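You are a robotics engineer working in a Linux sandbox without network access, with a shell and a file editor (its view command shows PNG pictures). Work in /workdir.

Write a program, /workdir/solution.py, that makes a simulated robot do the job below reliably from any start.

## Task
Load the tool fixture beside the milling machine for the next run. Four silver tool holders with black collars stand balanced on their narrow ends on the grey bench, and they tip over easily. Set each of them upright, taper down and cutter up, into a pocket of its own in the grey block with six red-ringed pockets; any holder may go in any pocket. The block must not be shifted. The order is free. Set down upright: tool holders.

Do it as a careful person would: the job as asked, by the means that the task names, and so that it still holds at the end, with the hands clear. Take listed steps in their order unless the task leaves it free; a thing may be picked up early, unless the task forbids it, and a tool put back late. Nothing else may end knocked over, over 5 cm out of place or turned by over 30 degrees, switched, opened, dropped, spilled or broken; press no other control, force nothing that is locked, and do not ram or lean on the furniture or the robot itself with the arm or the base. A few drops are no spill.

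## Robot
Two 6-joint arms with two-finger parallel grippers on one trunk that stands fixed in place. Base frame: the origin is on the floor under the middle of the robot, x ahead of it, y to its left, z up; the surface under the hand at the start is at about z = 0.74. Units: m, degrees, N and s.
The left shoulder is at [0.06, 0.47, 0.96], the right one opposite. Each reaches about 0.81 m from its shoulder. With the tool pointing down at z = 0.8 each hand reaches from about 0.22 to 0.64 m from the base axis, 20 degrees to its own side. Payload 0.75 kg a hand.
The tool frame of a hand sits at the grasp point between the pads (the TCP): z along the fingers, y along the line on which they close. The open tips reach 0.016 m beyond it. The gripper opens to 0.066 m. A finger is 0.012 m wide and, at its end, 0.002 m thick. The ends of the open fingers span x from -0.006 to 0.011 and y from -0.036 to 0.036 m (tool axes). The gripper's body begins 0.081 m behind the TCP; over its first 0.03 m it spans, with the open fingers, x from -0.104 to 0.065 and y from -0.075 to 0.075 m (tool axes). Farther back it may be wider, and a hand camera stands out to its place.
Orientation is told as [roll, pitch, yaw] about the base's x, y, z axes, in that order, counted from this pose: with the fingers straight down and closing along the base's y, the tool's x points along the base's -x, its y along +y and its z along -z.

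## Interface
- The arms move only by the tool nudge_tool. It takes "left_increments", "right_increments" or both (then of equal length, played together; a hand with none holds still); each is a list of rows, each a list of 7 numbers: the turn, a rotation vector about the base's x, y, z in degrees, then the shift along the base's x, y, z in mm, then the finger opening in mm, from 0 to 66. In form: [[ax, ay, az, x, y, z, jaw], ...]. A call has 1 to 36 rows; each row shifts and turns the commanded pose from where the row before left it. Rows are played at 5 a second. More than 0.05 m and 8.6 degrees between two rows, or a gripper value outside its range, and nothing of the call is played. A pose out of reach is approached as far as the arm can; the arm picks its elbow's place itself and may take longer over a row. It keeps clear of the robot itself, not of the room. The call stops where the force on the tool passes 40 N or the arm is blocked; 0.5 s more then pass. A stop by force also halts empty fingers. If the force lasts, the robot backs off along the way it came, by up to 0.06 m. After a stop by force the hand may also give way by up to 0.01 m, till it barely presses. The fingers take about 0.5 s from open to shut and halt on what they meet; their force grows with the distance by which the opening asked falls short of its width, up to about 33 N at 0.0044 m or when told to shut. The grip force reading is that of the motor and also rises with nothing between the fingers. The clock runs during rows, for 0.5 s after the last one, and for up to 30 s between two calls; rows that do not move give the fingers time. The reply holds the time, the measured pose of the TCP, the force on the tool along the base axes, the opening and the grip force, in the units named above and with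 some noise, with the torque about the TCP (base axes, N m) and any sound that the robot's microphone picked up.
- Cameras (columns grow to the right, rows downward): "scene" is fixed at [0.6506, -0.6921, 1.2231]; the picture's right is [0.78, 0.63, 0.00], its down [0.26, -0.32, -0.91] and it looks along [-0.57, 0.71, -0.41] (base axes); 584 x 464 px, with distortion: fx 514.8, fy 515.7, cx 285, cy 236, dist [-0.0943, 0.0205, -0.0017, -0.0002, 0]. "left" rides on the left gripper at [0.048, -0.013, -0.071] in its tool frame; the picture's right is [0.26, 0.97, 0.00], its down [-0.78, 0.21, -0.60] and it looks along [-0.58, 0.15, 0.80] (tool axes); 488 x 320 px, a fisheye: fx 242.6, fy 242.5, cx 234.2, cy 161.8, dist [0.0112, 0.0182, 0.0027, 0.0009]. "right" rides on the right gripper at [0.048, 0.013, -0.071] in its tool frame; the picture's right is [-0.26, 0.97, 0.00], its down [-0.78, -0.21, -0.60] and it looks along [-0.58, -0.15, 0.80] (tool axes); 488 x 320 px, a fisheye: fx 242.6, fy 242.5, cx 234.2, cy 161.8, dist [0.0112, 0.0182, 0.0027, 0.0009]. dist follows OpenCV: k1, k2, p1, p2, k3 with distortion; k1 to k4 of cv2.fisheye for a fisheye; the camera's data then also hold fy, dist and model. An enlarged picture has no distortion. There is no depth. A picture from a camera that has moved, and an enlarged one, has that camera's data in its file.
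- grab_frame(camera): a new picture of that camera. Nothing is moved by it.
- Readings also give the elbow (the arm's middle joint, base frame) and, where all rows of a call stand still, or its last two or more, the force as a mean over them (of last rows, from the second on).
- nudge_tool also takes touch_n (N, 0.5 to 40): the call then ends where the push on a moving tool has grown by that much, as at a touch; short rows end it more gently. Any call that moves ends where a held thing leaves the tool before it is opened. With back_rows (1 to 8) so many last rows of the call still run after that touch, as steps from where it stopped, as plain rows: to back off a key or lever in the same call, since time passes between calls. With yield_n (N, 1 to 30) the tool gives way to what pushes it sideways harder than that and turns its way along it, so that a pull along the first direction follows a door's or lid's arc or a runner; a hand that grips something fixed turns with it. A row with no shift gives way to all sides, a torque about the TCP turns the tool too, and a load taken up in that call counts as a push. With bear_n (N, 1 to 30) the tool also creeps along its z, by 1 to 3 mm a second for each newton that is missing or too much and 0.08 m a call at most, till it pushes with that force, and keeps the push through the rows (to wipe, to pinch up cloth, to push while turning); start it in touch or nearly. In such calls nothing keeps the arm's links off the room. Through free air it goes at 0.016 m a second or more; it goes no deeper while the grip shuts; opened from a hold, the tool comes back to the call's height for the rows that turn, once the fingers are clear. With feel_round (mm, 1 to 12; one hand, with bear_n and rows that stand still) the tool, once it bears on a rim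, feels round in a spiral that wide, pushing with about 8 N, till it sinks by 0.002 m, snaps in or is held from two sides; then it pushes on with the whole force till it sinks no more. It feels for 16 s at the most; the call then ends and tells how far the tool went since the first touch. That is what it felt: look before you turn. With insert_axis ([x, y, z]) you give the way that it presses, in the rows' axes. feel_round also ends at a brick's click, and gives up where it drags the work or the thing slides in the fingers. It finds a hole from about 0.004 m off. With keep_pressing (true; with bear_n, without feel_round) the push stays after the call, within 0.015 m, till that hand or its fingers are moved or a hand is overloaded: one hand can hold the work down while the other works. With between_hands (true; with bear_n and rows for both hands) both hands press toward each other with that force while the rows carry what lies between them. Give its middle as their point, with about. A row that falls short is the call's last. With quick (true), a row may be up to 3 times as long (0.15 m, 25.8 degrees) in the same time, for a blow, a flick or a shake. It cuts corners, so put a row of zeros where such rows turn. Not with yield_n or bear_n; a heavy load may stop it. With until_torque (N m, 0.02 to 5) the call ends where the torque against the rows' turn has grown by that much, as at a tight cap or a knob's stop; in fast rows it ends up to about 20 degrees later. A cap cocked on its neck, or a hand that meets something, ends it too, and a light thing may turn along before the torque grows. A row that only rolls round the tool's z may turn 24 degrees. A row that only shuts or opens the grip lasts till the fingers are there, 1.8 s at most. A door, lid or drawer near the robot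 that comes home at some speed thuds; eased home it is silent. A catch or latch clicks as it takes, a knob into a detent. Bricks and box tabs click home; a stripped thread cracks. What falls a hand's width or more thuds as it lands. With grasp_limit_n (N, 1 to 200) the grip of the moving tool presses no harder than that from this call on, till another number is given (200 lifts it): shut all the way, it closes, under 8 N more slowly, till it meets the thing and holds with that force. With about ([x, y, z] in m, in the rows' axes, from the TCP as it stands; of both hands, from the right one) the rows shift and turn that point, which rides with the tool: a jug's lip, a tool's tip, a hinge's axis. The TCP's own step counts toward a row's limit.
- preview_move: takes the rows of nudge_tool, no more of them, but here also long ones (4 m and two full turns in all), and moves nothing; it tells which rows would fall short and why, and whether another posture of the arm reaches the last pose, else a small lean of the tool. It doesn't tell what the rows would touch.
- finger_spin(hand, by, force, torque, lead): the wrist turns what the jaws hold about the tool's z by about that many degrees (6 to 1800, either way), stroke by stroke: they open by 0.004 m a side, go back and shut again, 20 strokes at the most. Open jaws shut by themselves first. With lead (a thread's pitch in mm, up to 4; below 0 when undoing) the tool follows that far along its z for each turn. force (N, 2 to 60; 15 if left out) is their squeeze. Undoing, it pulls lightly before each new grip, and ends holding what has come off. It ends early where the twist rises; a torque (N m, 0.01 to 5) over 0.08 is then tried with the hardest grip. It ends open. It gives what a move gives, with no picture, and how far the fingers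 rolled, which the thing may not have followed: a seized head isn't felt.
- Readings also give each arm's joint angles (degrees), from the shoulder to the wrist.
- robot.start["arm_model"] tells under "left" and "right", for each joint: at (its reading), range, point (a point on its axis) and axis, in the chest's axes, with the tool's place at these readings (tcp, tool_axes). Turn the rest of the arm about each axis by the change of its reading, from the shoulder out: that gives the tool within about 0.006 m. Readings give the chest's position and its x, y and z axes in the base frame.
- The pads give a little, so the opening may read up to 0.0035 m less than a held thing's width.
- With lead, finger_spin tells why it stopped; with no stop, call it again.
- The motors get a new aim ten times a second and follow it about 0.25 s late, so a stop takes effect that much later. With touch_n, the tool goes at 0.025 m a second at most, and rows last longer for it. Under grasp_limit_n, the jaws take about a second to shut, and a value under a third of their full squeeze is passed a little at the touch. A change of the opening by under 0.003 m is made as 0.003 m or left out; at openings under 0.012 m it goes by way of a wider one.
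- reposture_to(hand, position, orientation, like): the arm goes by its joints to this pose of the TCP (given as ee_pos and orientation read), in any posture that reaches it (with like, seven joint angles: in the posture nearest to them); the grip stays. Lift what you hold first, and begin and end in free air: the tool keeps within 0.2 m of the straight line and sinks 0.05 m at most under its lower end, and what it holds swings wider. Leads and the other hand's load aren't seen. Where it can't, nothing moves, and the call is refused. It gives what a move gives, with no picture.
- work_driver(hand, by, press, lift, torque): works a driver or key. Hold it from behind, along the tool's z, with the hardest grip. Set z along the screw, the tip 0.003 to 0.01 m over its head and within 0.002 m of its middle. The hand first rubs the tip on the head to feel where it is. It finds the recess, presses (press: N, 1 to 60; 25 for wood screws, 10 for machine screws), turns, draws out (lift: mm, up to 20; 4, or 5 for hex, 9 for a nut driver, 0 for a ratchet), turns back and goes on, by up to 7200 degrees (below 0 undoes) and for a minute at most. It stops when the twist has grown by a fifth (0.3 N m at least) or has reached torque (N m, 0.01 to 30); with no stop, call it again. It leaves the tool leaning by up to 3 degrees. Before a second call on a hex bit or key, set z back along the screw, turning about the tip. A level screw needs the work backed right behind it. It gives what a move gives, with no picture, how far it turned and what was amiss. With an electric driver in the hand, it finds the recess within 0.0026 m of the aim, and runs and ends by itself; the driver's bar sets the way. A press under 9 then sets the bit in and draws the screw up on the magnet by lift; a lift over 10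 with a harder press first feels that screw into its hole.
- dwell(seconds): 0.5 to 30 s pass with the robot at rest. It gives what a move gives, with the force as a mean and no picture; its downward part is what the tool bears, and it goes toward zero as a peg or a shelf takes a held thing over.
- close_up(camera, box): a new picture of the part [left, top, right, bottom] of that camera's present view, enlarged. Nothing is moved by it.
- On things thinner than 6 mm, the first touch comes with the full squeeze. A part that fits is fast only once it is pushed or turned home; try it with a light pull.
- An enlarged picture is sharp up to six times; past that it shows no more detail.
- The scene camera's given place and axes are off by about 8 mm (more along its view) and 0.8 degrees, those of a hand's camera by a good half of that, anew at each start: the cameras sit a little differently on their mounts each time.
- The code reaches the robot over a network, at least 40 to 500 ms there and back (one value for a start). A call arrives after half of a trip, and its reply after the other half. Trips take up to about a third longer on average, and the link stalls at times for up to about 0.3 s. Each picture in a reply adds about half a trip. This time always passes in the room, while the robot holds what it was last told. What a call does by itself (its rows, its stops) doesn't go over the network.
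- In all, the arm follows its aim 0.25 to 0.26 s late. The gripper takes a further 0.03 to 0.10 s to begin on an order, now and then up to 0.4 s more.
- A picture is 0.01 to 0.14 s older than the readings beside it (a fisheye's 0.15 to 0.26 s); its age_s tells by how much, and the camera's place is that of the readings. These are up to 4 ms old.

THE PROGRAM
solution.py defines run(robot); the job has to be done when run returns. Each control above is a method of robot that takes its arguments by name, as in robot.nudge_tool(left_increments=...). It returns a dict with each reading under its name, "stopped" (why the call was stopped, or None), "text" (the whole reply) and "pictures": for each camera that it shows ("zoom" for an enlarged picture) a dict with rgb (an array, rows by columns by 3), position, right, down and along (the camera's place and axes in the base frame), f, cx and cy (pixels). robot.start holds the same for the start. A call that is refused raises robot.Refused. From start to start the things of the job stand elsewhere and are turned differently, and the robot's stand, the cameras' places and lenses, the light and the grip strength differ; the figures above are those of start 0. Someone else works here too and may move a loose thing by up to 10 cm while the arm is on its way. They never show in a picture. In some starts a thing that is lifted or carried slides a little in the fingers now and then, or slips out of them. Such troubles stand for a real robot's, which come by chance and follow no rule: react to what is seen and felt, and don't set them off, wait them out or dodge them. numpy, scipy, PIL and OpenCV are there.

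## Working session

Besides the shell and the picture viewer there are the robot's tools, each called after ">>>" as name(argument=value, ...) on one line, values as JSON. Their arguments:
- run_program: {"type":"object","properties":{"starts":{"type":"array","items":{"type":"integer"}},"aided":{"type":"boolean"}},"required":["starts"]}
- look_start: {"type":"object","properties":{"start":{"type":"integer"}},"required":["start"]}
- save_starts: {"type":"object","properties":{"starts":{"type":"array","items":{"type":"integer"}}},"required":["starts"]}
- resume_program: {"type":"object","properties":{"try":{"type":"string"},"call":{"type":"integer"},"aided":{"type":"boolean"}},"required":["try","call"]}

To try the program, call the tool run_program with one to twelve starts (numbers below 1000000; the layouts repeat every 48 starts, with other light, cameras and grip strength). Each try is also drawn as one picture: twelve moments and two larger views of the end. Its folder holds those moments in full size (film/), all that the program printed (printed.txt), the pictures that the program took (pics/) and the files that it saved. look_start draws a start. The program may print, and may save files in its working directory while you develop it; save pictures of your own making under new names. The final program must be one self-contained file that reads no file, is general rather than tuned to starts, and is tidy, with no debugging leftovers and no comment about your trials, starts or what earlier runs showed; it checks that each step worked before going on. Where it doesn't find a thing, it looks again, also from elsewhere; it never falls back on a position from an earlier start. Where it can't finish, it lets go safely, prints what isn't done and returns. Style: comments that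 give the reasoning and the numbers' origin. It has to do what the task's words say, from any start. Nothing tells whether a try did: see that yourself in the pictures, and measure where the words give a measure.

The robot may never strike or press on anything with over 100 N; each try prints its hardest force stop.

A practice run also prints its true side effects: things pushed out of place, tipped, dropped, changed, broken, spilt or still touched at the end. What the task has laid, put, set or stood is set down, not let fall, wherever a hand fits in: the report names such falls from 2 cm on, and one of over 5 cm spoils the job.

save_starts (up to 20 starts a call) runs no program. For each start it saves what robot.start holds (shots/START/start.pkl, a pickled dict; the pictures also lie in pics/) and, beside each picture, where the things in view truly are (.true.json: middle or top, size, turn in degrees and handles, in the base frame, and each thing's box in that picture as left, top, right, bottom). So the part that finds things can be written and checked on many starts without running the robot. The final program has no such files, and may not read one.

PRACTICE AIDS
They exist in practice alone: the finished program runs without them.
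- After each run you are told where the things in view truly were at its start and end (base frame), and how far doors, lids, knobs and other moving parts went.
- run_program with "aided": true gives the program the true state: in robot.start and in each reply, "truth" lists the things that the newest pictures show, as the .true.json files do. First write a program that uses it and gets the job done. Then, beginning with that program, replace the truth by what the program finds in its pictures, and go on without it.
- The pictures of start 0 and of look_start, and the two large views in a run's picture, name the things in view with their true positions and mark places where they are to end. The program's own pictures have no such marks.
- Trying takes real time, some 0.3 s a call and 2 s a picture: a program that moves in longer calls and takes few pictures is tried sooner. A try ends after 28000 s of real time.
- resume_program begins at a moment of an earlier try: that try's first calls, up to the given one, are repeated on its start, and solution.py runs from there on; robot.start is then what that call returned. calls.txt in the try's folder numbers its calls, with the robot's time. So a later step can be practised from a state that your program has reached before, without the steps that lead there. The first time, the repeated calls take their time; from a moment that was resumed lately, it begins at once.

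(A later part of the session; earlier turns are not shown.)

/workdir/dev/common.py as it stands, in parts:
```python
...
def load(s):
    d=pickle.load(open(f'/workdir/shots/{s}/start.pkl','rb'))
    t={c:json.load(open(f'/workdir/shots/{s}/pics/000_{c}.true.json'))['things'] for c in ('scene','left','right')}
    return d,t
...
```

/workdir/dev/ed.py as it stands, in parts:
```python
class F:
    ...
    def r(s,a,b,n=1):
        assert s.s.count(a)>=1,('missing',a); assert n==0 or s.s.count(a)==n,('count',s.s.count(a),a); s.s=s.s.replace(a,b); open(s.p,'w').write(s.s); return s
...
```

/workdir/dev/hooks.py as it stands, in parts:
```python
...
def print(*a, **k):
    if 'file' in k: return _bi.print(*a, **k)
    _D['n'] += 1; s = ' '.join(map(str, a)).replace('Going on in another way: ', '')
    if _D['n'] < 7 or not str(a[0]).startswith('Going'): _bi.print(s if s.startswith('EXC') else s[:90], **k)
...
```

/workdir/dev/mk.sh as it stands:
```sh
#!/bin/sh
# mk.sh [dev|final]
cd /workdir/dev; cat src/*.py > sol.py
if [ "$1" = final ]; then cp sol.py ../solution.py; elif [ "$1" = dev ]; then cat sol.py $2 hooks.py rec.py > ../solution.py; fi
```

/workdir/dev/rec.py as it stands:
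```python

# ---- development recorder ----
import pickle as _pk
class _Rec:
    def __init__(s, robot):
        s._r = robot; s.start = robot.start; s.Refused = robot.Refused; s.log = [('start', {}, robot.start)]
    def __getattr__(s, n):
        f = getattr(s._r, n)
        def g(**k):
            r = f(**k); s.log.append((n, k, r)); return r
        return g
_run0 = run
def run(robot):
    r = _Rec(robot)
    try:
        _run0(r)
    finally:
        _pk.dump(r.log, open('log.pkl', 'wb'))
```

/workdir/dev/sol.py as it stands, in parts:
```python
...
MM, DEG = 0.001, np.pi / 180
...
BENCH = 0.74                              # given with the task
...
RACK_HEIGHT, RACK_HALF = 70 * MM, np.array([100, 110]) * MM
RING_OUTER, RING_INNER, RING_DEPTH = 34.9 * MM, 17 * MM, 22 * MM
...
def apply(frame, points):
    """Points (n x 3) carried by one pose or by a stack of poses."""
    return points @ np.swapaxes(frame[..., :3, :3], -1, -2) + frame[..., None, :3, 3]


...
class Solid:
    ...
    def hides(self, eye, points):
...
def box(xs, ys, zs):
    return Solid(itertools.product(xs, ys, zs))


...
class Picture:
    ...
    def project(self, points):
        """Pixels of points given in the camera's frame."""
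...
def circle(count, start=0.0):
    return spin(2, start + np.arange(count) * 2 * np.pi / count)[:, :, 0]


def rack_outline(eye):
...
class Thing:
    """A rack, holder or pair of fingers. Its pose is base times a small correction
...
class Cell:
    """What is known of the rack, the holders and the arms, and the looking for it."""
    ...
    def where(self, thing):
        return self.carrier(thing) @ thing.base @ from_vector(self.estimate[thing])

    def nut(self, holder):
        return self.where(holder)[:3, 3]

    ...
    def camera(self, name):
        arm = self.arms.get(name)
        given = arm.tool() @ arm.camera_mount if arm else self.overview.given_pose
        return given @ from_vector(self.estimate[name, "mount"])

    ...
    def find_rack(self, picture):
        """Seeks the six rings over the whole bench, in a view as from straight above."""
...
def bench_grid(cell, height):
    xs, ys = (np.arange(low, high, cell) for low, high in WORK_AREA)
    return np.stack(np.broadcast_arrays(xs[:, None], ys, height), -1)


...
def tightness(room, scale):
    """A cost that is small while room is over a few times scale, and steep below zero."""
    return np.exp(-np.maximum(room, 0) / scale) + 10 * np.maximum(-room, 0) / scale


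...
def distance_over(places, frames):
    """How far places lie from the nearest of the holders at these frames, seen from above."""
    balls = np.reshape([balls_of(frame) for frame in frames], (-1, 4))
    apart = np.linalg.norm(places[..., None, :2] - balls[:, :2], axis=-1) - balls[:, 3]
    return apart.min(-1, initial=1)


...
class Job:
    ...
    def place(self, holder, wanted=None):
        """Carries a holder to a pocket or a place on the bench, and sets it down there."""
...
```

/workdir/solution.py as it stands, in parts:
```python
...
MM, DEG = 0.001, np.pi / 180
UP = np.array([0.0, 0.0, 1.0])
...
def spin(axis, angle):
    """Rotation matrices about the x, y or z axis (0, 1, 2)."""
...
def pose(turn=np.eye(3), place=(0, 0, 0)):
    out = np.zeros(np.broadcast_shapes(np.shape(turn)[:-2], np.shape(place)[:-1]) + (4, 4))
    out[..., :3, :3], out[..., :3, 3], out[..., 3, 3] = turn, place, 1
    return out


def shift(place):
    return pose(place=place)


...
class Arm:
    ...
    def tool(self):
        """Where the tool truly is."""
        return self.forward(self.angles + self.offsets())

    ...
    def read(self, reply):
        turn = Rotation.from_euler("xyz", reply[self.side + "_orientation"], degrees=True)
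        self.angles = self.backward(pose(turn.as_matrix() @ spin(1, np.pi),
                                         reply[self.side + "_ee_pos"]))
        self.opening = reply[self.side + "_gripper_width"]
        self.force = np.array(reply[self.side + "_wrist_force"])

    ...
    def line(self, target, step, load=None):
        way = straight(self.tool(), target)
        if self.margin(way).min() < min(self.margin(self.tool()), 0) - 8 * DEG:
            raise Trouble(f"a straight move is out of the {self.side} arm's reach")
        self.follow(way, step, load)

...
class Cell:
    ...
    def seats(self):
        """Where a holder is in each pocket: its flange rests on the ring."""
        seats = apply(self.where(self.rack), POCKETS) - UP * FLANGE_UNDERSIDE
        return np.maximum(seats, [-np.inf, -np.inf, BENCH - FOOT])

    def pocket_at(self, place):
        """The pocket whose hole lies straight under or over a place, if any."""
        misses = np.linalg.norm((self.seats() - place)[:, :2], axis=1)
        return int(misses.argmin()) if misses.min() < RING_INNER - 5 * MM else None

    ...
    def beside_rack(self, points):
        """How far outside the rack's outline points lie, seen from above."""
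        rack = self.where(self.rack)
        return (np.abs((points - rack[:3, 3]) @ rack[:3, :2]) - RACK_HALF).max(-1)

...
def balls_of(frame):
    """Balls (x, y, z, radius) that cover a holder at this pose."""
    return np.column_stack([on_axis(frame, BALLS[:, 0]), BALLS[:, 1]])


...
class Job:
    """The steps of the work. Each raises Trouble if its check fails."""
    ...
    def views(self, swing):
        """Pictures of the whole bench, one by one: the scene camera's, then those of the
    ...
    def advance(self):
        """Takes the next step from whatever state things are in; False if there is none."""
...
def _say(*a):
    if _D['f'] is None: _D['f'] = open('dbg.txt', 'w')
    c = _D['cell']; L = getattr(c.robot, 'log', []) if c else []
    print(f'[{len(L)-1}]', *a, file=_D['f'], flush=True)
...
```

View /workdir/runs/019_start57/pics/000_scene.png

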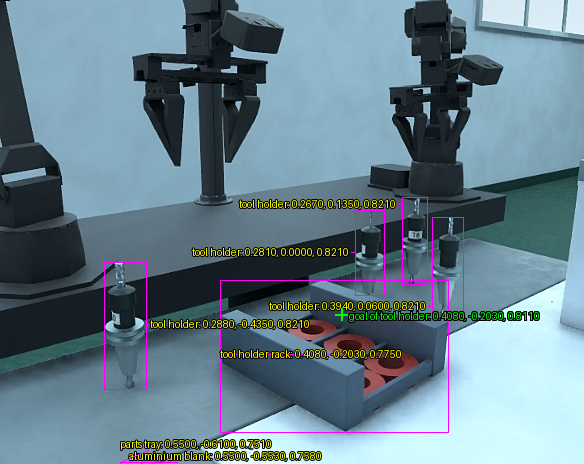

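```bash
cd /workdir/dev; sed -n 272,340p src/e_world.py; sed -n 1,106p src/f_plan.py; cat p1.py; cat brief.sh rg.sh pic.py; ls ../runs | tail -30; ls ../shots | tr '\n' ' '
```

```text
        # The nut's height and the lean: lying on the bench, propped up, and on top of the rack.
        for height, leans in ((20, [94]), (45, [75]), (80, [55, 94]), (105, [30, 75]), (140, [20, 50])):
            turns = (headings @ spin(1, np.array(leans) * DEG)).reshape(-1, 3, 3)
            places = self.places_near(picture, 4 * MM, BENCH + height * MM, 0.48)
            places = places[(height < 50) | (self.beside_rack(places) < 60 * MM)]
            guesses += [(frame, LYING if height == 20 else PROPPED)
                        for frame in self.likely_holders(picture, places, turns, 5)]
        self.admit(picture, guesses)

    def admit(self, picture, guesses):
        """Adds holders at these guesses (pose, sigma), the best first, as far as the picture bears
        them out and none is known there yet. Returns them."""
        holder, fits, count = Thing(holder_outline), [], len(self.holders)
        for frame, sigma in guesses:
            self.put(holder, frame, sigma)
            fit = self.match(picture, holder)[0]
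            black_edges = fit.rows[:, 9].sum()
            if fit.count > 45 and black_edges > 25 and fit.share > 0.6 and fit.contrast > 0.4:
                fits.append((fit.share + fit.contrast, frame, sigma, self.camera(picture.camera) @ fit.frame))
            self.estimate.forget(holder)
        for _, frame, sigma, found in sorted(fits, key=lambda fit: -fit[0]):
            if len(self.holders) < HOLDER_COUNT and self.is_credible(picture, found):
                holder = Thing(holder_outline)
                self.put(holder, frame, sigma)
                self.holders.append(holder)
                if not self.see(picture, holder):
                    self.drop(holder)
        return self.holders[count:]

    def is_credible(self, picture, frame):
        """Whether a further holder can rest at this pose, and isn't a known one misread."""
        balls, eye = balls_of(frame), self.camera(picture.camera)[:3, 3]
        known = np.reshape([balls_of(self.where(holder)) for holder in self.holders], (-1, 4))
        aside = np.linalg.norm(np.cross(known[:, :3] - eye, unit(frame[:3, 3] - eye)), axis=1)
        apart = np.linalg.norm(balls[:, None, :3] - known[:, :3], axis=-1) - known[:, 3]
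        gaps = np.min([balls[:, 2] - BENCH, self.gaps_to_props(balls[:, :3]), apart.min(1, initial=1)], 0)
        # Its thin ends can get under things. It lies on its flange, the middle of its weight,
        # or rests on both sides of that; one picture tells its place to about 12 mm.
        borne = BALLS[gaps < BALLS[:, 1] + 12 * MM, 0] - FLANGE
        rests = not is_fallen(frame) or (np.any(borne < 10 * MM) and np.any(borne > -10 * MM))
        return (rests and gaps[BALLS[:, 1] > 17 * MM].min() > 0
                and np.all(aside > np.maximum(known[:, 3], 12 * MM)))

    def gaps_to_props(self, points):
        """The gaps between points and the rack, or the plate of the robot's stand as measured."""
        gaps = np.maximum(points[..., 0] - 0.175, points[..., 2] - 0.835)
        if self.rack:
            over = points[..., 2] - BENCH - RACK_HEIGHT
            gaps = np.minimum(gaps, np.maximum(self.beside_rack(points), over))
        return gaps


def is_fallen(frame):
    return lean(frame) > 8 * DEG  # it tips at 4 degrees; a pocket lets it lean by less


def bench_grid(cell, height):
    xs, ys = (np.arange(low, high, cell) for low, high in WORK_AREA)
    return np.stack(np.broadcast_arrays(xs[:, None], ys, height), -1)


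def balls_of(frame):
    """Balls (x, y, z, radius) that cover a holder at this pose."""
    return np.column_stack([on_axis(frame, BALLS[:, 0]), BALLS[:, 1]])


# ---------------------------------------------------------------- planning

TILTS = np.array([0, 12, 24, 34, 44, 52, 60, 66]) * DEG  # beyond, the camera meets the rack
SWINGS = np.arange(-120, 121, 10) * DEG  # of the tool's heading from the arm's bearing
BEST_TILT = 12 * DEG                     # steep grips are surest; this one still shows the lean
PAD_MIDDLE = np.array([2, 0, -3]) * MM   # in the tool frame
JAW_RELEASE = WIDTH[NUT] + 20 * MM       # wider, the fingers would meet a neighbour
HOVER = BENCH + RACK_HEIGHT - FOOT + 16 * MM  # at this height a holder clears the rack
OVER_ALL = BENCH + 185 * MM              # 18 mm over a seated holder's cutter

# Take holder by a part, with arm at the tool pose grip and the jaws this far open, to site.
Move = collections.namedtuple("Move", "holder part arm grip opening site")


def turned(heading, tilt, roll=0.0):
    """The tool's axes when it tilts from straight down toward a heading."""
    return spin(2, heading) @ spin(0, roll) @ spin(1, np.pi - tilt)


def bearing(arm, place):
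    return np.arctan2(place[..., 1] - arm.shoulder[1], place[..., 0] - arm.shoulder[0])


def attitude(arm, tool):
    """The swing, tilt and roll of a tool pose."""
    heading, roll, tilt = Rotation.from_matrix(tool[:3, :3] @ spin(1, np.pi)).as_euler("ZXY")
    return wrap(heading - bearing(arm, tool[:3, 3])), -tilt, roll


def poses_at(arm, place, point):
    """Tool poses, by tilt and swing, that bring a point of the tool to a place."""
    return pose(turned(bearing(arm, place) + SWINGS, TILTS[:, None]), place) @ shift(-point)


def grips_at(arm, place):
    """The same for taking an upright holder. The fingers close in toward their tips, so they
    bear on the nut's lower rim; its axis runs through the tips, which catch it if it slides."""
    return poses_at(arm, place - UP * 11 * MM, np.array([1.5, 0, 6]) * MM)


def tightness(room, scale):
    """A cost that is small while room is over a few times scale, and steep below zero."""
    return np.exp(-np.maximum(room, 0) / scale) + 10 * np.maximum(-room, 0) / scale


def gap_cost(gap):
    return np.where(gap < 4 * MM, np.inf, 6 * tightness(gap, 8 * MM))


def gaps_to_balls(tools, opening, balls):
    """The gap between the gripper, at each pose, and the nearest ball (x, y, z, radius)."""
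    local = apply(inverse(tools), balls[:, :3])
    solids = gripper_solids(round(opening / MM))
    return np.min([(solid.distance(local) - balls[:, 3]).min(-1) for solid in solids], axis=0)


def gripper_corners(tools, opening):
    return apply(tools, np.vstack([solid.corners for solid in gripper_solids(round(opening / MM))]))


def gaps_to_furniture(cell, points):
    """The gaps between points and the bench, the rack, the robot's stand and the machine."""
    # Measured in pictures: the arms' feet are 0.2 m wide, and the machine's
    # column stands to the left, at least 0.1 m behind the bench.
    column = max([cell.bench_span[1] + 0.1] + [
        on_axis(cell.where(holder), [FLANGE])[0, 0] + 35 * MM for holder in cell.holders])
    gaps = [points[..., 2] - BENCH, cell.gaps_to_props(points),
            np.maximum(column - points[..., 0], 0.17 - points[..., 1])]
    for arm in cell.arms.values():
        gaps.append(np.linalg.norm(points[..., :2] - arm.shoulder[:2], axis=-1) - 0.1)
    return np.min(gaps, axis=0)


def obstacles(cell, arm, but=None):
    """Balls that cover the other arm and all holders but one."""
    other = cell.other(arm)
    hand = np.column_stack([on_axis(other.tool(), [-0.02, -0.1]), [0.06, 0.12]])
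    return np.vstack([hand, other.link_balls(),
                      *(balls_of(cell.where(holder)) for holder in cell.holders if holder is not but)])


def find_way(cell, arm, target):
    """Poses that lead clear of everything to a target, with what the arm carries.

    The straight way is bent at two points, which are drawn at random, ever closer
    round the best pair. A carried holder isn't tilted more than it has to be."""
    ends = np.array([[*frame[:3, 3], *attitude(arm, frame)] for frame in (arm.tool(), target)])
    ends[:, 3] += bearing(arm, ends)
    carried = cell.held_by(arm)
    balls = obstacles(cell, arm, carried)

    def bent(bends, count):
        shares = [np.interp(np.linspace(0, 1, count), (0, 0.25, 0.75, 1), peak)
                  for peak in ((0, 1, 0, 0), (0, 0, 1, 0))]
        way = np.linspace(*ends, count) + np.transpose(shares) @ bends
        return pose(turned(*np.moveaxis(way[..., 3:], -1, 0)), way[..., :3])

    def judge(tools):
        corners = gripper_corners(tools, arm.opening)
        gap = np.minimum(gaps_to_balls(tools, arm.opening, balls),
                         gaps_to_furniture(cell, corners).min(-1))
        if carried:
            load = on_axis(tools @ inverse(arm.tool()) @ cell.where(carried), BALLS[:, 0])
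            apart = np.linalg.norm(load[..., None, :] - balls[:, :3], axis=-1) - balls[:, 3]
            room = np.minimum(apart.min(-1), gaps_to_furniture(cell, load)) - BALLS[:, 1]
from common import *; from sol import *; import time, sys
class R: pass
def truecell(s):
    d,t=load(s); r=R(); r.start=d; c=Cell(r)
    for x in t['scene']:
        if x['name']=='tool holder':
            h=Thing(holder_outline); c.put(h,shift([*x['centre'][:2],BENCH-FOOT]),sigmas(1,1)); c.holders.append(h); c.bench_span=[min(c.bench_span[0],x['centre'][0]),max(c.bench_span[1],x['centre'][0])]
        elif 'rack' in x['name']:
            c.rack=Thing(rack_outline); c.put(c.rack,pose(spin(2,x['yaw']*DEG+(0 if x['size'][0]<x['size'][1] else np.pi/2)),[*x['centre'][:2],0.81]),sigmas(1,1))
    return c
if __name__=='__main__':
  for s in range(36):
    c=truecell(s); y0=c.where(c.rack)
    if s!=9:
        ok=c.find_rack(c.overview); ok or print('NORACK'); R_=c.where(c.rack).copy(); R_[:3,3]=y0[:3,3]; c.put(c.rack,R_,sigmas(1,1))
    t0=time.time(); m=plan(c)
    print(s,len(m),'|'.join(f'{x.arm.side[0]}{attitude(x.arm,x.grip)[1]/DEG:.0f} p{c.pocket_at(x.site)}' for x in m),round(time.time()-t0,1))
#!/bin/sh
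for d in "$@"; do for r in /workdir/runs/$d; do echo "== $(basename $r)"; grep -E "^\[[0-9]+\] (PICK|SITE|TROUBLE|TOPPLE|SLIP|ADMIT|DROP|SEARCH|STRAIGHTEN|INSPECT|LOCATE|FINISH|cpu|Trace)|Error" $r/dbg.txt | sed -E 's/\.[0-9]( |\])/\1/g; s/\. / /g; s/\.\]/]/g; s/ +/ /g; s/\[ /[/g; s|swing/tilt/roll ||; s/ cpu [0-9]+$//' | awk '/PICK/{p=1} p' | cut -c1-130 | tr '\n' ';' | sed 's/;\(\[[0-9]*\] PICK\)/\n\1/g'; echo; done; done
#!/bin/sh
# rg.sh run from to [grep -v pattern]
awk -v a=$2 -v b=$3 '{n=substr($1,2)+0} n>=a && n<=b' /workdir/runs/$1/dbg.txt | grep -v -E "${4:-zzzz}" | sed -E 's/ +/ /g; s/\[ /[/g; s/ \]/]/g; s/ upd \[[^]]*\]//; s/ foot \[[^]]*\]//' | cut -c1-170
from common import *; import sys
ims=[]
for a in sys.argv[1:]:
    run,calls=a.split(':'); L=log(run)
    for c in calls.split(','):
        c=int(c)
        while not L[c][2].get('pictures'): c-=1
        p=list(L[c][2]['pictures'].values())[-1]; im=(255*(np.array(p['rgb'])/255.)**0.75).astype(np.uint8); k=min(488/im.shape[1],330/im.shape[0]); im=cv2.resize(im,None,fx=k,fy=k); cv2.putText(im,f'{run[4:]}:{c}',(3,14),0,0.5,(255,255,0)); ims.append(im)
montage(ims,3,'a.png')
015_start7
016_start12
016_start19
016_start20
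016_start23
016_start24
016_start28
016_start29
016_start32
016_start34
016_start8
017_start10
017_start19
017_start20
017_start24
017_start29
017_start34
018_start1
018_start10
018_start12
018_start19
018_start2
018_start20
018_start23
018_start24
018_start29
018_start3
018_start34
018_start67
019_start57
0 1 10 11 12 13 14 15 16 17 18 19 2 20 21 22 23 24 25 26 27 28 29 3 30 31 32 33 34 35 4 5 6 7 8 9 
```

```bash
cd /workdir/dev; export OMP_NUM_THREADS=1 OPENBLAS_NUM_THREADS=1; cat common.py | head -40; cat > u9.py <<'E'
from common import *; from sol import *
import sol
class R: pass
d,t=load(9); r=R(); r.start=d; c=Cell(r)
print([x for x in t['scene'] if 'rack' in x['name']])
sol.RACK_HEIGHT=22*MM
om=c.match
def m(p,t):
    o=om(p,t); f=o[0]; print(f.count,f.share,f.contrast); m.f=f; return o
c.match=m
print(c.find_rack(c.overview))
f=m.f; p=c.overview
im=cv2.resize(p.rgb[270:440,210:460].astype(np.uint8),None,fx=4,fy=4,interpolation=cv2.INTER_CUBIC)
for u,v in (p.project(apply(f.frame,f.rows[:,:3]))-[210,270]+0.5)*4: cv2.circle(im,(int(u),int(v)),1,(255,255,0),-1)
cv2.imwrite('a.png',im[...,::-1]); print(c.camera('scene')@f.frame)
E
python u9.py
```

```text
import pickle, json, numpy as np, cv2
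def load(s):
    d=pickle.load(open(f'/workdir/shots/{s}/start.pkl','rb'))
    t={c:json.load(open(f'/workdir/shots/{s}/pics/000_{c}.true.json'))['things'] for c in ('scene','left','right')}
    return d,t
def montage(ims, cols, fn, rgb=True):
    h=max(i.shape[0] for i in ims); w=max(i.shape[1] for i in ims)
    rows=(len(ims)+cols-1)//cols
    M=np.zeros((rows*h,cols*w,3),np.uint8)
    for k,i in enumerate(ims):
        M[k//cols*h:k//cols*h+i.shape[0],k%cols*w:k%cols*w+i.shape[1]]=i
    cv2.imwrite(fn,M[...,::-1] if rgb else M)
def log(run):
    import glob
    return pickle.load(open(sorted(glob.glob(f'/workdir/runs/{run}/log.pkl'))[0],'rb'))
def snaps(run):
    import os
    f=f'/workdir/dev/snaps/{run}.pkl'
    return pickle.load(open(f if os.path.exists(f) else f'/workdir/runs/{run}/snaps.pkl','rb'))
def restore(S,L,d):
    class R: pass
    r=R(); r.start=L[0][2]; c=S.Cell(r)
    things=[a.fingers for a in c.arms.values()]+[S.Thing(S.rack_outline)]+[S.Thing(S.holder_outline) for _ in d['things'][3:]]
    for t,x in zip(things,d['things']):
        if x: t.base,t.arm,t.pocket=x[0],c.arms.get(x[1]),(x[2] if len(x)>2 else None)
    c.rack,c.holders=things[2],things[3:]
    c.estimate.blocks={(k if isinstance(k,tuple) else things[k]):v for k,v in d['blocks'].items()}; c.estimate.state=d['state'].copy(); c.estimate.covariance=d['cov'].copy()
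    if 'v' not in d:
        for h in c.holders:
            fr=h.base@S.from_vector(c.estimate[h])@S.shift([0,0,0.119]); h.base=fr
            if h.arm: c.estimate.reset(h,S.sigmas(3,(4,4,0)))
            else: c.estimate.reset(h,S.sigmas((3,3,1),(0.3,0.3,0)))
    c.bench_span=d.get('span',c.bench_span)
    for s,a in c.arms.items(): a.angles,a.opening,a.load=d['arms'][s]
    pics=L[d['call']][2]['pictures']; p=S.Picture(d['cam'],pics.get('zoom') or pics[d['cam']])
    return c,p,things[d['thing']]
[{'name': 'tool holder rack', 'centre': [0.408, -0.203, 0.775], 'size': [0.2, 0.22, 0.07], 'yaw': 95.0, 'tilt': 180, 'foot_top_z': [0.74, 0.81], 'box': [270, 278, 471, 438]}]
232 0.46120689655172414 0.47669088429418105
False
[[ 0.08371059  0.996465   -0.00707452  0.38910141]
 [-0.99639093  0.08380031  0.01351415 -0.20811818]
 [ 0.01405922  0.00591771  0.99988365  0.75086972]
 [ 0.          0.          0.          1.        ]]
```

View /workdir/dev/a.png

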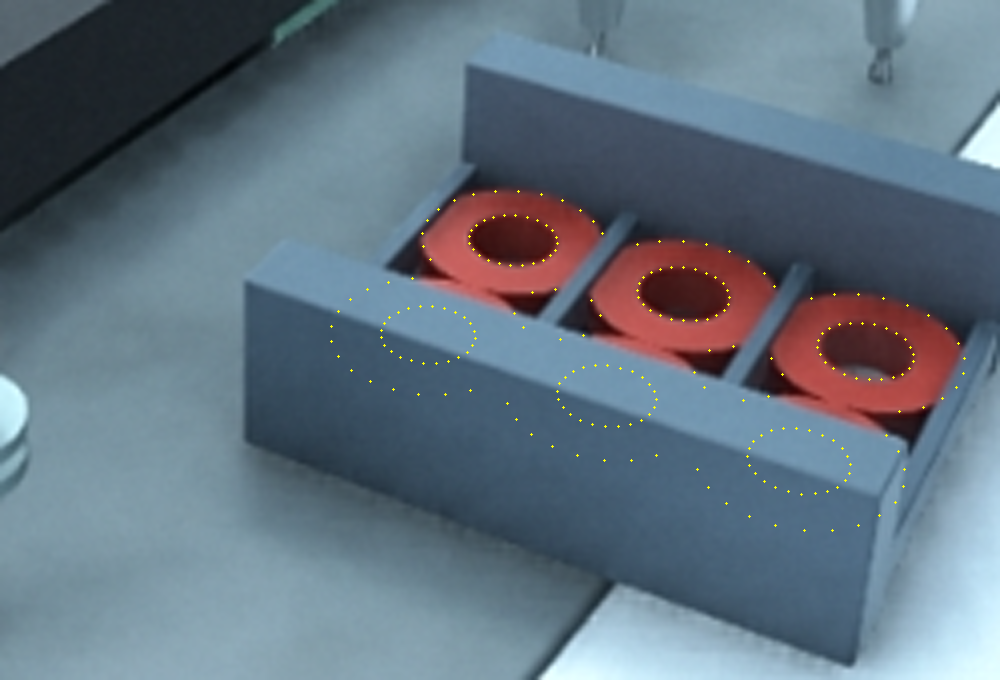

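```bash
cd /workdir/dev; export OMP_NUM_THREADS=1 OPENBLAS_NUM_THREADS=1; cp -r src src_018; cat ed.py; cat > e1.py <<'E'
from ed import F
F('b').r('''def holder_outline(eye):''','''def overturned_rack_outline(eye):
    """A rack that lies on its top shows the rings' other faces, between its two side walls."""
    rows = rack_outline(eye)
    for side in (-1, 1):
        wall = box((70 * side, 100 * side), (-110, 110), (0, (RACK_HEIGHT - RING_DEPTH) / MM))
        rows = rows[~wall.hides(eye, rows[:, :3])]
    return rows


def holder_outline(eye):''').r("outline, outline is rack_outline","outline, outline in (rack_outline, overturned_rack_outline)")
F('e').r('''    def find_rack(self, picture):
        """Seeks the six rings over the whole bench, in a view as from straight above."""
''','''    def find_rack(self, picture):
        """Seeks the rack, either way up until that is known."""
        ways = (rack_outline, RACK_HEIGHT), (overturned_rack_outline, RING_DEPTH)
        return any(self.find_rings(picture, outline, BENCH + height) for outline, height in ways
                   if not self.rack or self.rack.outline is outline)

    def find_rings(self, picture, outline, height):
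        """Seeks the six rings over the whole bench, in a view as from straight above."""
''').r("bench_grid(cell, BENCH + RACK_HEIGHT)","bench_grid(cell, height)").r("Thing(rack_outline)","Thing(outline)"
).r('''            accept()
            if old:
''','''            accept()
            self.note_bench(self.where(self.rack)[0, 3] - 70 * MM)  # it may overhang a little
            if old:
''').r('''            x = self.nut(holder)[0]
            self.bench_span = [min(self.bench_span[0], x), max(self.bench_span[1], x)]
''','''            self.note_bench(self.nut(holder)[0])

    def note_bench(self, x):
        """The bench is only taken to reach as far as things are seen to stand on it."""
        self.bench_span = [min(self.bench_span[0], x), max(self.bench_span[1], x)]
''').r('''[0.28, 0.43]  # the bench has at least these x, and its holders\'''','''[0.43, 0.43]  # its known x; at first the middle of the hands' reach''')
F('f').r('''for x in (0.28, 0.34, 0.4)], axis=0)''','''for x in cell.bench_span[0] + np.array([0.01, 0.06, 0.12])], axis=0)''').r('''def relay_places(cell):''','''def edge_cost(cell, place):
    """A holder that topples near the bench's front edge may fall off it."""
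    return 2 * tightness(place[0] - cell.bench_span[0], 0.05)


def relay_places(cell):''').r('''for frame in frames]] = 0
''','''for frame in frames]] = 0
        if index in goals - pockets:
            costs += edge_cost(cell, places[index])
''').r('''distance_over(place, others)), 0.1)
''','''distance_over(place, others)), 0.1)
                    costs += edge_cost(cell, place)
''')
E
python e1.py; ./mk.sh; sed -i "s/    if s!=9:/    if 1:\n        c.estimate.forget(c.rack); c.rack=None/; s/p{c.pocket_at(x.site)}'/p{c.pocket_at(x.site) if c.pocket_at(x.site) is not None else x.site[:2].round(2)}'/; s/round(time.time()-t0,1))/round(time.time()-t0,1),np.round(c.bench_span,2),c.rack.outline.__name__[:4])/" p1.py; python p1.py
```

```text
class F:
    def __init__(s,n):
        import glob; s.p=glob.glob(f'/workdir/dev/src/{n}*.py')[0] if len(n)==1 else n; s.s=open(s.p).read()
    def r(s,a,b,n=1):
        assert s.s.count(a)>=1,('missing',a); assert n==0 or s.s.count(a)==n,('count',s.s.count(a),a); s.s=s.s.replace(a,b); open(s.p,'w').write(s.s); return s
    def cut(s,a,b,new):
        i=s.s.index(a); j=s.s.index(b,i) if b else len(s.s); s.s=s.s[:i]+new+s.s[j:]; open(s.p,'w').write(s.s); return s
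0 4 r24 p4|r12 p0|l24 p5|l24 p2 2.8 [0.22 0.43] rack
1 4 r12 p4|r24 p3|r24 p0|l24 p2 2.9 [0.25 0.43] rack
2 4 r12 p3|r12 p0|l34 p5|l34 p2 2.9 [0.23 0.45] rack
3 4 r24 p4|r12 p0|l24 p5|l24 p2 3.0 [0.22 0.43] rack
4 4 r24 p5|l44 p1|r12 p3|l34 p0 2.9 [0.27 0.51] rack
5 4 r12 p3|l34 p1|l24 p5|l24 p2 3.0 [0.23 0.43] rack
6 4 r34 p3|r44 p0|l34 p5|r12 p2 2.9 [0.24 0.46] rack
7 4 r34 p3|r12 p2|r34 p0|l34 p5 2.9 [0.24 0.46] rack
8 5 l34 p5|r12 p3|r12 p0|l34 p2|l34 p5 3.0 [0.28 0.48] rack
9 4 r12 p2|r34 p5|r34 p1|r12 p3 3.0 [0.27 0.43] over
10 4 r34 p5|l34 p1|r12 p3|l34 p0 2.8 [0.24 0.45] rack
11 4 l24 p4|r12 p0|l12 p5|l12 p2 2.9 [0.22 0.45] rack
12 5 r12 p3|r12 p5|r24 p0|l12 p[0.34 0.01]|r24 p2 2.9 [0.23 0.44] rack
13 5 r12 p3|r24 p0|l34 p2|r12 p5|l34 p2 2.8 [0.3  0.47] rack
14 4 l34 p5|r24 p4|r12 p0|l24 p2 2.8 [0.26 0.46] rack
15 5 l34 p2|r12 p3|r12 p0|l52 p5|l34 p2 2.9 [0.24 0.46] rack
16 4 r12 p4|r24 p3|l24 p2|r34 p0 2.8 [0.22 0.43] rack
17 5 l34 p2|r12 p4|r12 p3|r34 p0|l34 p2 2.8 [0.31 0.43] rack
18 4 r24 p4|r12 p0|l24 p5|l24 p2 2.8 [0.22 0.43] rack
19 4 r12 p4|r24 p3|r12 p0|l60 p2 2.8 [0.28 0.47] rack
20 5 r12 p3|r12 p5|r24 p0|l12 p[0.37 0.01]|r24 p2 2.7 [0.26 0.43] rack
21 4 r12 p3|r24 p0|l34 p5|l24 p2 2.7 [0.28 0.47] rack
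22 4 r24 p3|l24 p5|r12 p0|l12 p2 2.3 [0.28 0.45] rack
23 5 l44 p5|r12 p3|r34 p0|l44 p5|r12 p2 2.8 [0.31 0.5 ] rack
24 5 r12 p5|r24 p3|r24 p0|l12 p[0.34 0.01]|r12 p2 2.9 [0.27 0.43] rack
25 4 r12 p4|r34 p3|l44 p2|r34 p0 3.0 [0.23 0.43] rack
26 4 r24 p5|r12 p3|l34 p0|l34 p2 2.9 [0.28 0.46] rack
27 4 r12 p4|r44 p3|l34 p1|l34 p2 3.0 [0.28 0.52] rack
28 5 r12 p4|r24 p3|l44 p2|r12 p0|l44 p2 3.0 [0.3  0.47] rack
29 6 r24 p2|l24 p[0.4  0.01]|r24 p5|l24 p[0.4  0.01]|r24 p1|r12 p3 3.1 [0.34 0.52] rack
30 4 r12 p3|r24 p0|l34 p5|l24 p2 2.9 [0.27 0.43] rack
31 4 l34 p5|r24 p4|r12 p0|l24 p2 3.0 [0.25 0.43] rack
32 5 r24 p3|r44 p4|l24 p[0.37 0.01]|r12 p2|r24 p0 2.8 [0.32 0.49] rack
33 4 r12 p3|l24 p1|l24 p5|l12 p2 2.6 [0.22 0.43] rack
34 5 r34 p2|r12 p4|l12 p[0.34 0.01]|r24 p3|l44 p0 2.6 [0.23 0.45] rack
35 4 r24 p5|l34 p1|l24 p0|r12 p3 2.4 [0.27 0.43] rack
```

```bash
cd /workdir/dev; export OMP_NUM_THREADS=1 OPENBLAS_NUM_THREADS=1; cat > e2.py <<'E'
from ed import F
F('g').r('''MOST_STEPS = 40  # four or five moves do it when nothing goes wrong
''','''MOST_STEPS = 40    # four to six moves do it when nothing goes wrong
MOST_SETBACKS = 8  # in a row; from the fifth on, all things are first sought anew
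''').r('''for picture in self.views(0)):''','''for picture in self.views(self.setbacks)):''').r(
'''self.views((0, 60, -60)[self.rounds % 3] * DEG)''','''self.views(self.rounds)''').r('''    def views(self, swing):
        """Pictures of the whole bench, one by one: the scene camera's, then those of the
        free hands, beginning where the last step took place."""
        cell, last = self.cell, self.target[:2, 3]
''','''    def views(self, attempt):
        """Pictures of the whole bench, one by one: the scene camera's, then those of the free
        hands, beginning where the last step took place, and from other sides at each attempt."""
        cell, last, swing = self.cell, self.target[:2, 3], (0, 60, -60)[attempt % 3] * DEG
''').r('''"""Seeks the missing holders, each time from other sides."""''','''"""Seeks the missing holders."""''').r('''        for depth in np.array([1, 2, 3]) * MM:
''','''        # Balanced, it tips at 4 degrees: its foot's radius is 5.5 mm, its weight 80 mm up.
        balanced = pocket is None or cell.rack.outline is overturned_rack_outline
        for depth in np.array([1, 2, 3]) * MM:
''').r('''            # On the bench it tips at 4 degrees: a foot of radius 5.5 mm, the weight 80 mm up.
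''','').r("(2 if pocket is None else 5)","(2 if balanced else 5)").r('''                if not self.advance():
''','''                if self.setbacks >= MOST_SETBACKS or not self.advance():
''').r('''                balls = balls_of(cell.where(holder))
                ground = BENCH + RACK_HEIGHT * (cell.beside_rack(balls[:, :3]) < balls[:, 3])
                with contextlib.suppress(*self.troubles):
                    arm.line(shift(-UP * (balls[:, 2] - balls[:, 3] - ground).min()) @ arm.tool(), 6 * MM)
''','''                with contextlib.suppress(*self.troubles):
                    arm.line(shift(-UP * cell.room_under(holder)) @ arm.tool(), 6 * MM)
''')
F('e').r('''    def put(self, thing,''','''    def room_under(self, holder):
        """How far a holder can sink till it rests in a pocket, on the rack or on the bench."""
        balls = balls_of(self.where(holder))
        pocket = self.pocket_at(balls[0, :3])
        if pocket is not None:
            return self.nut(holder)[2] - self.seats()[pocket, 2]
        ground = BENCH + RACK_HEIGHT * (self.beside_rack(balls[:, :3]) < balls[:, 3])
        return (balls[:, 2] - balls[:, 3] - ground).min()

    def put(self, thing,''')
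E
python e2.py
cat > exp6.py <<'E'

# The belief is shifted, which is the same to the program as the thing having been moved.
_X = dict(n=0, rng=None)
_nm = next_move
def next_move(cell):
    if _X['rng'] is None: _X['rng'] = np.random.default_rng(int(abs(cell.robot.start['left_ee_pos'][0])*1e4)+int(cell.overview.focal[0]*10))
    rng=_X['rng']; _X['n']+=1
    if _X['n'] in (1,6):
        m=_nm(cell)
        if m and m.holder.pocket is None:
            for _ in range(200):
                a=rng.random()*2*np.pi; d=np.array([np.cos(a),np.sin(a),0])*rng.uniform(0.02,0.1); p=cell.nut(m.holder)+d
                if cell.beside_rack(p)>0.03 and p[0]>0.21 and distance_over(p,[cell.where(h) for h in cell.holders if h is not m.holder])>0.04: break
            m.holder.base=shift(d)@m.holder.base; _say('TOPPLE moved holder',d/MM)
    if _X['n']==3:
        for _ in range(200):
            a=rng.random()*2*np.pi; d=np.array([np.cos(a),np.sin(a),0])*rng.uniform(0.02,0.1)
            if all(cell.beside_rack(cell.nut(h)-d)>0.03 for h in cell.holders if h.pocket is None): break
        _X['d']=d
    return _nm(cell)
_pl0=Job.place
def _pl(self,holder,wanted=None):
    if 'd' in _X:
        d=_X.pop('d'); c=self.cell; c.rack.base=shift(d)@c.rack.base@pose(spin(2,_X['rng'].uniform(-15,15)*DEG)); _say('TOPPLE moved rack',d/MM); wanted=None
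    return _pl0(self,holder,wanted)
Job.place=_pl
E
./mk.sh dev exp6.py; python -c "import ast;ast.parse(open('/workdir/solution.py').read())"
```

```text
(no output)
```

>>> run_program(starts=[48,52,53,54,55,59,62,64], aided=true)

```text
start 48: the program ran to its end; ended at 324 s after 171 calls; force stops 0; side effects: none; picture: runs/020_start48/film.png
truly, at the start (base frame, m): tool holder middle [0.419, 0.099, 0.821], turned 9.0 degrees; tool holder rack middle [0.353, -0.118, 0.775], turned 14.0 degrees; tool holder middle [0.269, -0.371, 0.821], turned 172.0 degrees; tool holder middle [0.219, 0.098, 0.821], turned -167.0 degrees; tool holder middle [0.347, 0.209, 0.821], turned -126.0 degrees; aluminium blank middle [0.55, -0.503, 0.758], turned -91.0 degrees
truly, at the end (base frame, m): tool holder middle [0.303, -0.058, 0.825], turned 17.0 degrees; tool holder rack middle [0.353, -0.118, 0.775], turned 14.0 degrees; tool holder middle [0.335, -0.194, 0.825], turned -149.0 degrees; tool holder middle [0.387, -0.11, 0.825], turned -131.0 degrees; tool holder middle [0.371, -0.042, 0.825], turned -98.0 degrees; vice jaw middle [0.354, -0.73, 0.806], slid to 0.0 (shut 0.0, open 0.008); aluminium blank middle [0.55, -0.503, 0.758], turned -91.0 degrees; vice screw middle [0.377, -0.73, 0.789], turned to -0.0 degrees (shut 0.0, open -720.0); fixture pallet middle [0.32, -0.73, 0.774], turned -90.0 degrees; parts tray middle [0.55, -0.56, 0.751], turned -90.0 degrees
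truly, parts that move: vice jaw slides from 0 (shut) to 8 (open) mm: 0 at the start, 0 to 0 on the way, 0 at the end; vice screw turns from 0 (shut) to -720 (open) degrees: -0 at the start, -633 to -0 on the way, -0 at the end; rack clear button slides from 0 (shut) to 3 (open) mm: -0 at the start, -0 to -0 on the way, -0 at the end; vice screw turns from 0 (shut) to -720 (open) degrees: -633 at the start, -633 to -633 on the way, -633 at the end; vice screw turns from 0 (shut) to -720 (open) degrees: -0 at the start, -0 to -0 on the way, -0 at the end
a holder isn't where it was.
the rack isn't where it was.
All holders sit upright in their pockets.

start 52: the program ran to its end; ended at 343 s after 179 calls; force stops 0; side effects: none; picture: runs/020_start52/film.png
truly, at the start (base frame, m): tool holder middle [0.46, 0.108, 0.821], turned 45.0 degrees; tool holder rack middle [0.346, -0.156, 0.775], turned 97.0 degrees; tool holder middle [0.512, -0.274, 0.821], turned -52.0 degrees; tool holder middle [0.411, 0.016, 0.821], turned 151.0 degrees; tool holder middle [0.442, 0.273, 0.821], turned 155.0 degrees
truly, at the end (base frame, m): tool holder middle [0.342, -0.122, 0.825], turned -47.0 degrees; tool holder rack middle [0.346, -0.156, 0.775], turned 97.0 degrees; tool holder middle [0.281, -0.199, 0.825], turned 15.0 degrees; tool holder middle [0.42, -0.182, 0.825], turned 125.0 degrees; tool holder middle [0.272, -0.13, 0.825], turned 131.0 degrees; vice jaw middle [0.454, -0.73, 0.806], slid to 0.0 (shut 0.0, open 0.008)
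truly, parts that move: vice jaw slides from 0 (shut) to 8 (open) mm: 0 at the start, 0 to 0 on the way, 0 at the end; rack clear button slides from 0 (shut) to 3 (open) mm: -0 at the start, -0 to -0 on the way, -0 at the end; rack count button slides from 0 (shut) to 3 (open) mm: -0 at the start, -0 to -0 on the way, -0 at the end
a holder isn't where it was.
the rack isn't where it was.
All holders sit upright in their pockets.

start 53: the program ran to its end; ended at 589 s after 321 calls; force stops 0; side effects: none; picture: runs/020_start53/film.png
truly, at the start (base frame, m): tool holder middle [0.369, 0.129, 0.821], turned 96.0 degrees; tool holder rack middle [0.316, -0.115, 0.775], turned -4.0 degrees; tool holder middle [0.322, -0.325, 0.821], turned -77.0 degrees; tool holder middle [0.247, 0.172, 0.821], turned 19.0 degrees; tool holder middle [0.382, 0.268, 0.821], turned 112.0 degrees
truly, at the end (base frame, m): tool holder middle [0.276, -0.182, 0.825], turned 88.0 degrees; tool holder rack middle [0.316, -0.115, 0.775], turned -4.0 degrees; tool holder middle [0.346, -0.187, 0.825], turned -58.0 degrees; tool holder middle [0.356, -0.048, 0.825], turned -23.0 degrees; tool holder middle [0.286, -0.043, 0.825], turned -141.0 degrees; vice jaw middle [0.354, -0.68, 0.806], slid to 0.0 (shut 0.0, open 0.008); vice screw middle [0.377, -0.68, 0.789], turned to -0.0 degrees (shut 0.0, open -720.0); fixture pallet middle [0.32, -0.68, 0.774], turned -90.0 degrees; aluminium blank middle [0.55, -0.453, 0.758], turned -91.0 degrees; aluminium blank middle [0.55, -0.565, 0.758], turned -89.0 degrees; parts tray middle [0.55, -0.51, 0.751], turned -90.0 degrees
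truly, parts that move: vice jaw slides from 0 (shut) to 8 (open) mm: 0 at the start, 0 to 0 on the way, 0 at the end; vice screw turns from 0 (shut) to -720 (open) degrees: -0 at the start, -0 to -0 on the way, -0 at the end
a holder isn't where it was.
the rack isn't where it was.
the left arm was stopped: stopped in row 8 (left hand): the held thing left the tool; the 
a holder has slipped out of the fingers.
a holder isn't where it was.
All holders sit upright in their pockets.

start 54: the program ran to its end; ended at 345 s after 178 calls; force stops 0; side effects: none; picture: runs/020_start54/film.png
truly, at the start (base frame, m): tool holder middle [0.418, 0.069, 0.821], turned 173.0 degrees; tool holder rack middle [0.366, -0.16, 0.775], turned -112.0 degrees; tool holder middle [0.465, -0.38, 0.821], turned -162.0 degrees; tool holder middle [0.244, 0.117, 0.821], turned -117.0 degrees; tool holder middle [0.333, 0.213, 0.821], turned -59.0 degrees
truly, at the end (base frame, m): tool holder middle [0.288, -0.166, 0.825], turned 104.0 degrees; tool holder rack middle [0.366, -0.16, 0.775], turned -112.0 degrees; tool holder middle [0.444, -0.154, 0.825], turned -126.0 degrees; tool holder middle [0.353, -0.192, 0.825], turned 172.0 degrees; tool holder middle [0.315, -0.101, 0.825], turned -47.0 degrees; vice jaw middle [0.404, -0.73, 0.806], slid to 0.0 (shut 0.0, open 0.008); vice screw middle [0.427, -0.73, 0.789], turned to -0.0 degrees (shut 0.0, open -720.0); fixture pallet middle [0.37, -0.73, 0.774], turned -90.0 degrees
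truly, parts that move: vice jaw slides from 0 (shut) to 8 (open) mm: 0 at the start, 0 to 0 on the way, 0 at the end; vice screw turns from 0 (shut) to -720 (open) degrees: -0 at the start, -0 to -0 on the way, -0 at the end; rack clear button slides from 0 (shut) to 3 (open) mm: -0 at the start, -0 to -0 on the way, -0 at the end; rack count button slides from 0 (shut) to 3 (open) mm: -0 at the start, -0 to -0 on the way, -0 at the end
a holder isn't where it was.
the rack isn't where it was.
All holders sit upright in their pockets.

start 55: the program ran to its end; ended at 352 s after 173 calls; force stops 0; side effects: none; picture: runs/020_start55/film.png
truly, at the start (base frame, m): tool holder middle [0.457, 0.137, 0.821], turned -166.0 degrees; tool holder rack middle [0.387, -0.144, 0.775], turned 86.0 degrees; tool holder middle [0.423, -0.366, 0.821], turned -60.0 degrees; tool holder middle [0.419, 0.065, 0.821], turned -3.0 degrees; tool holder middle [0.237, 0.119, 0.821], turned -64.0 degrees
truly, at the end (base frame, m): tool holder middle [0.32, -0.105, 0.825], turned 126.0 degrees; tool holder rack middle [0.387, -0.144, 0.775], turned 86.0 degrees; tool holder middle [0.315, -0.174, 0.825], turned -30.0 degrees; tool holder middle [0.454, -0.184, 0.825], turned 21.0 degrees; tool holder middle [0.459, -0.114, 0.825], turned -70.0 degrees
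truly, parts that move: vice screw turns from 0 (shut) to -720 (open) degrees: -0 at the start, -0 to -0 on the way, -0 at the end; rack clear button slides from 0 (shut) to 3 (open) mm: -0 at the start, -0 to -0 on the way, -0 at the end
a holder isn't where it was.
the rack isn't where it was.
All holders sit upright in their pockets.

start 59: the program ran to its end; ended at 341 s after 174 calls; force stops 0; side effects: none; picture: runs/020_start59/film.png
truly, at the start (base frame, m): tool holder middle [0.44, 0.193, 0.821], turned -54.0 degrees; tool holder rack middle [0.3, -0.055, 0.775], turned -177.0 degrees; tool holder middle [0.435, -0.367, 0.821], turned -73.0 degrees; tool holder middle [0.279, 0.211, 0.821], turned 118.0 degrees; tool holder middle [0.447, 0.284, 0.821], turned 23.0 degrees
truly, at the end (base frame, m): tool holder middle [0.335, -0.053, 0.825], turned -119.0 degrees; tool holder rack middle [0.3, -0.055, 0.775], turned -177.0 degrees; tool holder middle [0.268, -0.127, 0.825], turned -29.0 degrees; tool holder middle [0.262, 0.013, 0.825], turned 132.0 degrees; tool holder middle [0.331, 0.017, 0.825], turned -50.0 degrees; vice jaw middle [0.404, -0.68, 0.806], slid to 0.0 (shut 0.0, open 0.008); vice screw middle [0.427, -0.68, 0.789], turned to -0.0 degrees (shut 0.0, open -720.0); fixture pallet middle [0.37, -0.68, 0.774], turned -90.0 degrees; aluminium blank middle [0.6, -0.453, 0.758], turned -91.0 degrees
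truly, parts that move: vice screw turns from 0 (shut) to -720 (open) degrees: -0 at the start, -0 to -0 on the way, -0 at the end; vice jaw slides from 0 (shut) to 8 (open) mm: 0 at the start, 0 to 0 on the way, 0 at the end; rack clear button slides from 0 (shut) to 3 (open) mm: -0 at the start, -0 to -0 on the way, -0 at the end
the rack isn't where it was.
All holders sit upright in their pockets.

start 62: the program ran to its end; ended at 312 s after 179 calls; force stops 0; side effects: none; picture: runs/020_start62/film.png
truly, at the start (base frame, m): tool holder middle [0.461, 0.112, 0.821], turned -46.0 degrees; tool holder rack middle [0.385, -0.103, 0.775], turned 172.0 degrees; tool holder middle [0.315, -0.296, 0.821], turned 34.0 degrees; tool holder middle [0.255, 0.109, 0.821], turned 54.0 degrees; tool holder middle [0.336, 0.265, 0.821], turned -16.0 degrees
truly, at the end (base frame, m): tool holder middle [0.36, -0.029, 0.825], turned -52.0 degrees; tool holder rack middle [0.385, -0.103, 0.775], turned 172.0 degrees; tool holder middle [0.341, -0.167, 0.825], turned 47.0 degrees; tool holder middle [0.42, -0.108, 0.825], turned 47.0 degrees; tool holder middle [0.429, -0.039, 0.825], turned 5.0 degrees; vice jaw middle [0.404, -0.73, 0.806], slid to 0.0 (shut 0.0, open 0.008); vice screw middle [0.428, -0.73, 0.789], turned to -0.0 degrees (shut 0.0, open -720.0); fixture pallet middle [0.37, -0.73, 0.774], turned -90.0 degrees
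truly, parts that move: vice jaw slides from 0 (shut) to 8 (open) mm: 0 at the start, 0 to 0 on the way, 0 at the end; vice screw turns from 0 (shut) to -720 (open) degrees: -0 at the start, -0 to -0 on the way, -0 at the end; rack clear button slides from 0 (shut) to 3 (open) mm: -0 at the start, -0 to -0 on the way, -0 at the end
the rack isn't where it was.
All holders sit upright in their pockets.

start 64: the program ran to its end; ended at 304 s after 179 calls; force stops 0; side effects: none; picture: runs/020_start64/film.png
truly, at the start (base frame, m): tool holder middle [0.365, 0.022, 0.821], turned 164.0 degrees; tool holder rack middle [0.305, -0.161, 0.775], turned -9.0 degrees; tool holder middle [0.33, -0.336, 0.821], turned 173.0 degrees; tool holder middle [0.26, 0.149, 0.821], turned -99.0 degrees; tool holder middle [0.355, 0.097, 0.821], turned 32.0 degrees
truly, at the end (base frame, m): tool holder middle [0.26, -0.224, 0.825], turned 98.0 degrees; tool holder rack middle [0.305, -0.161, 0.775], turned -9.0 degrees; tool holder middle [0.329, -0.235, 0.825], turned -162.0 degrees; tool holder middle [0.351, -0.098, 0.825], turned -144.0 degrees; tool holder middle [0.282, -0.087, 0.825], turned 66.0 degrees; fixture pallet middle [0.644, 0.489, 1.309], turned -90.0 degrees; aluminium blank middle [0.644, 0.489, 1.351], turned -90.0 degrees
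a holder isn't where it was.
the rack isn't where it was.
All holders sit upright in their pockets.
```

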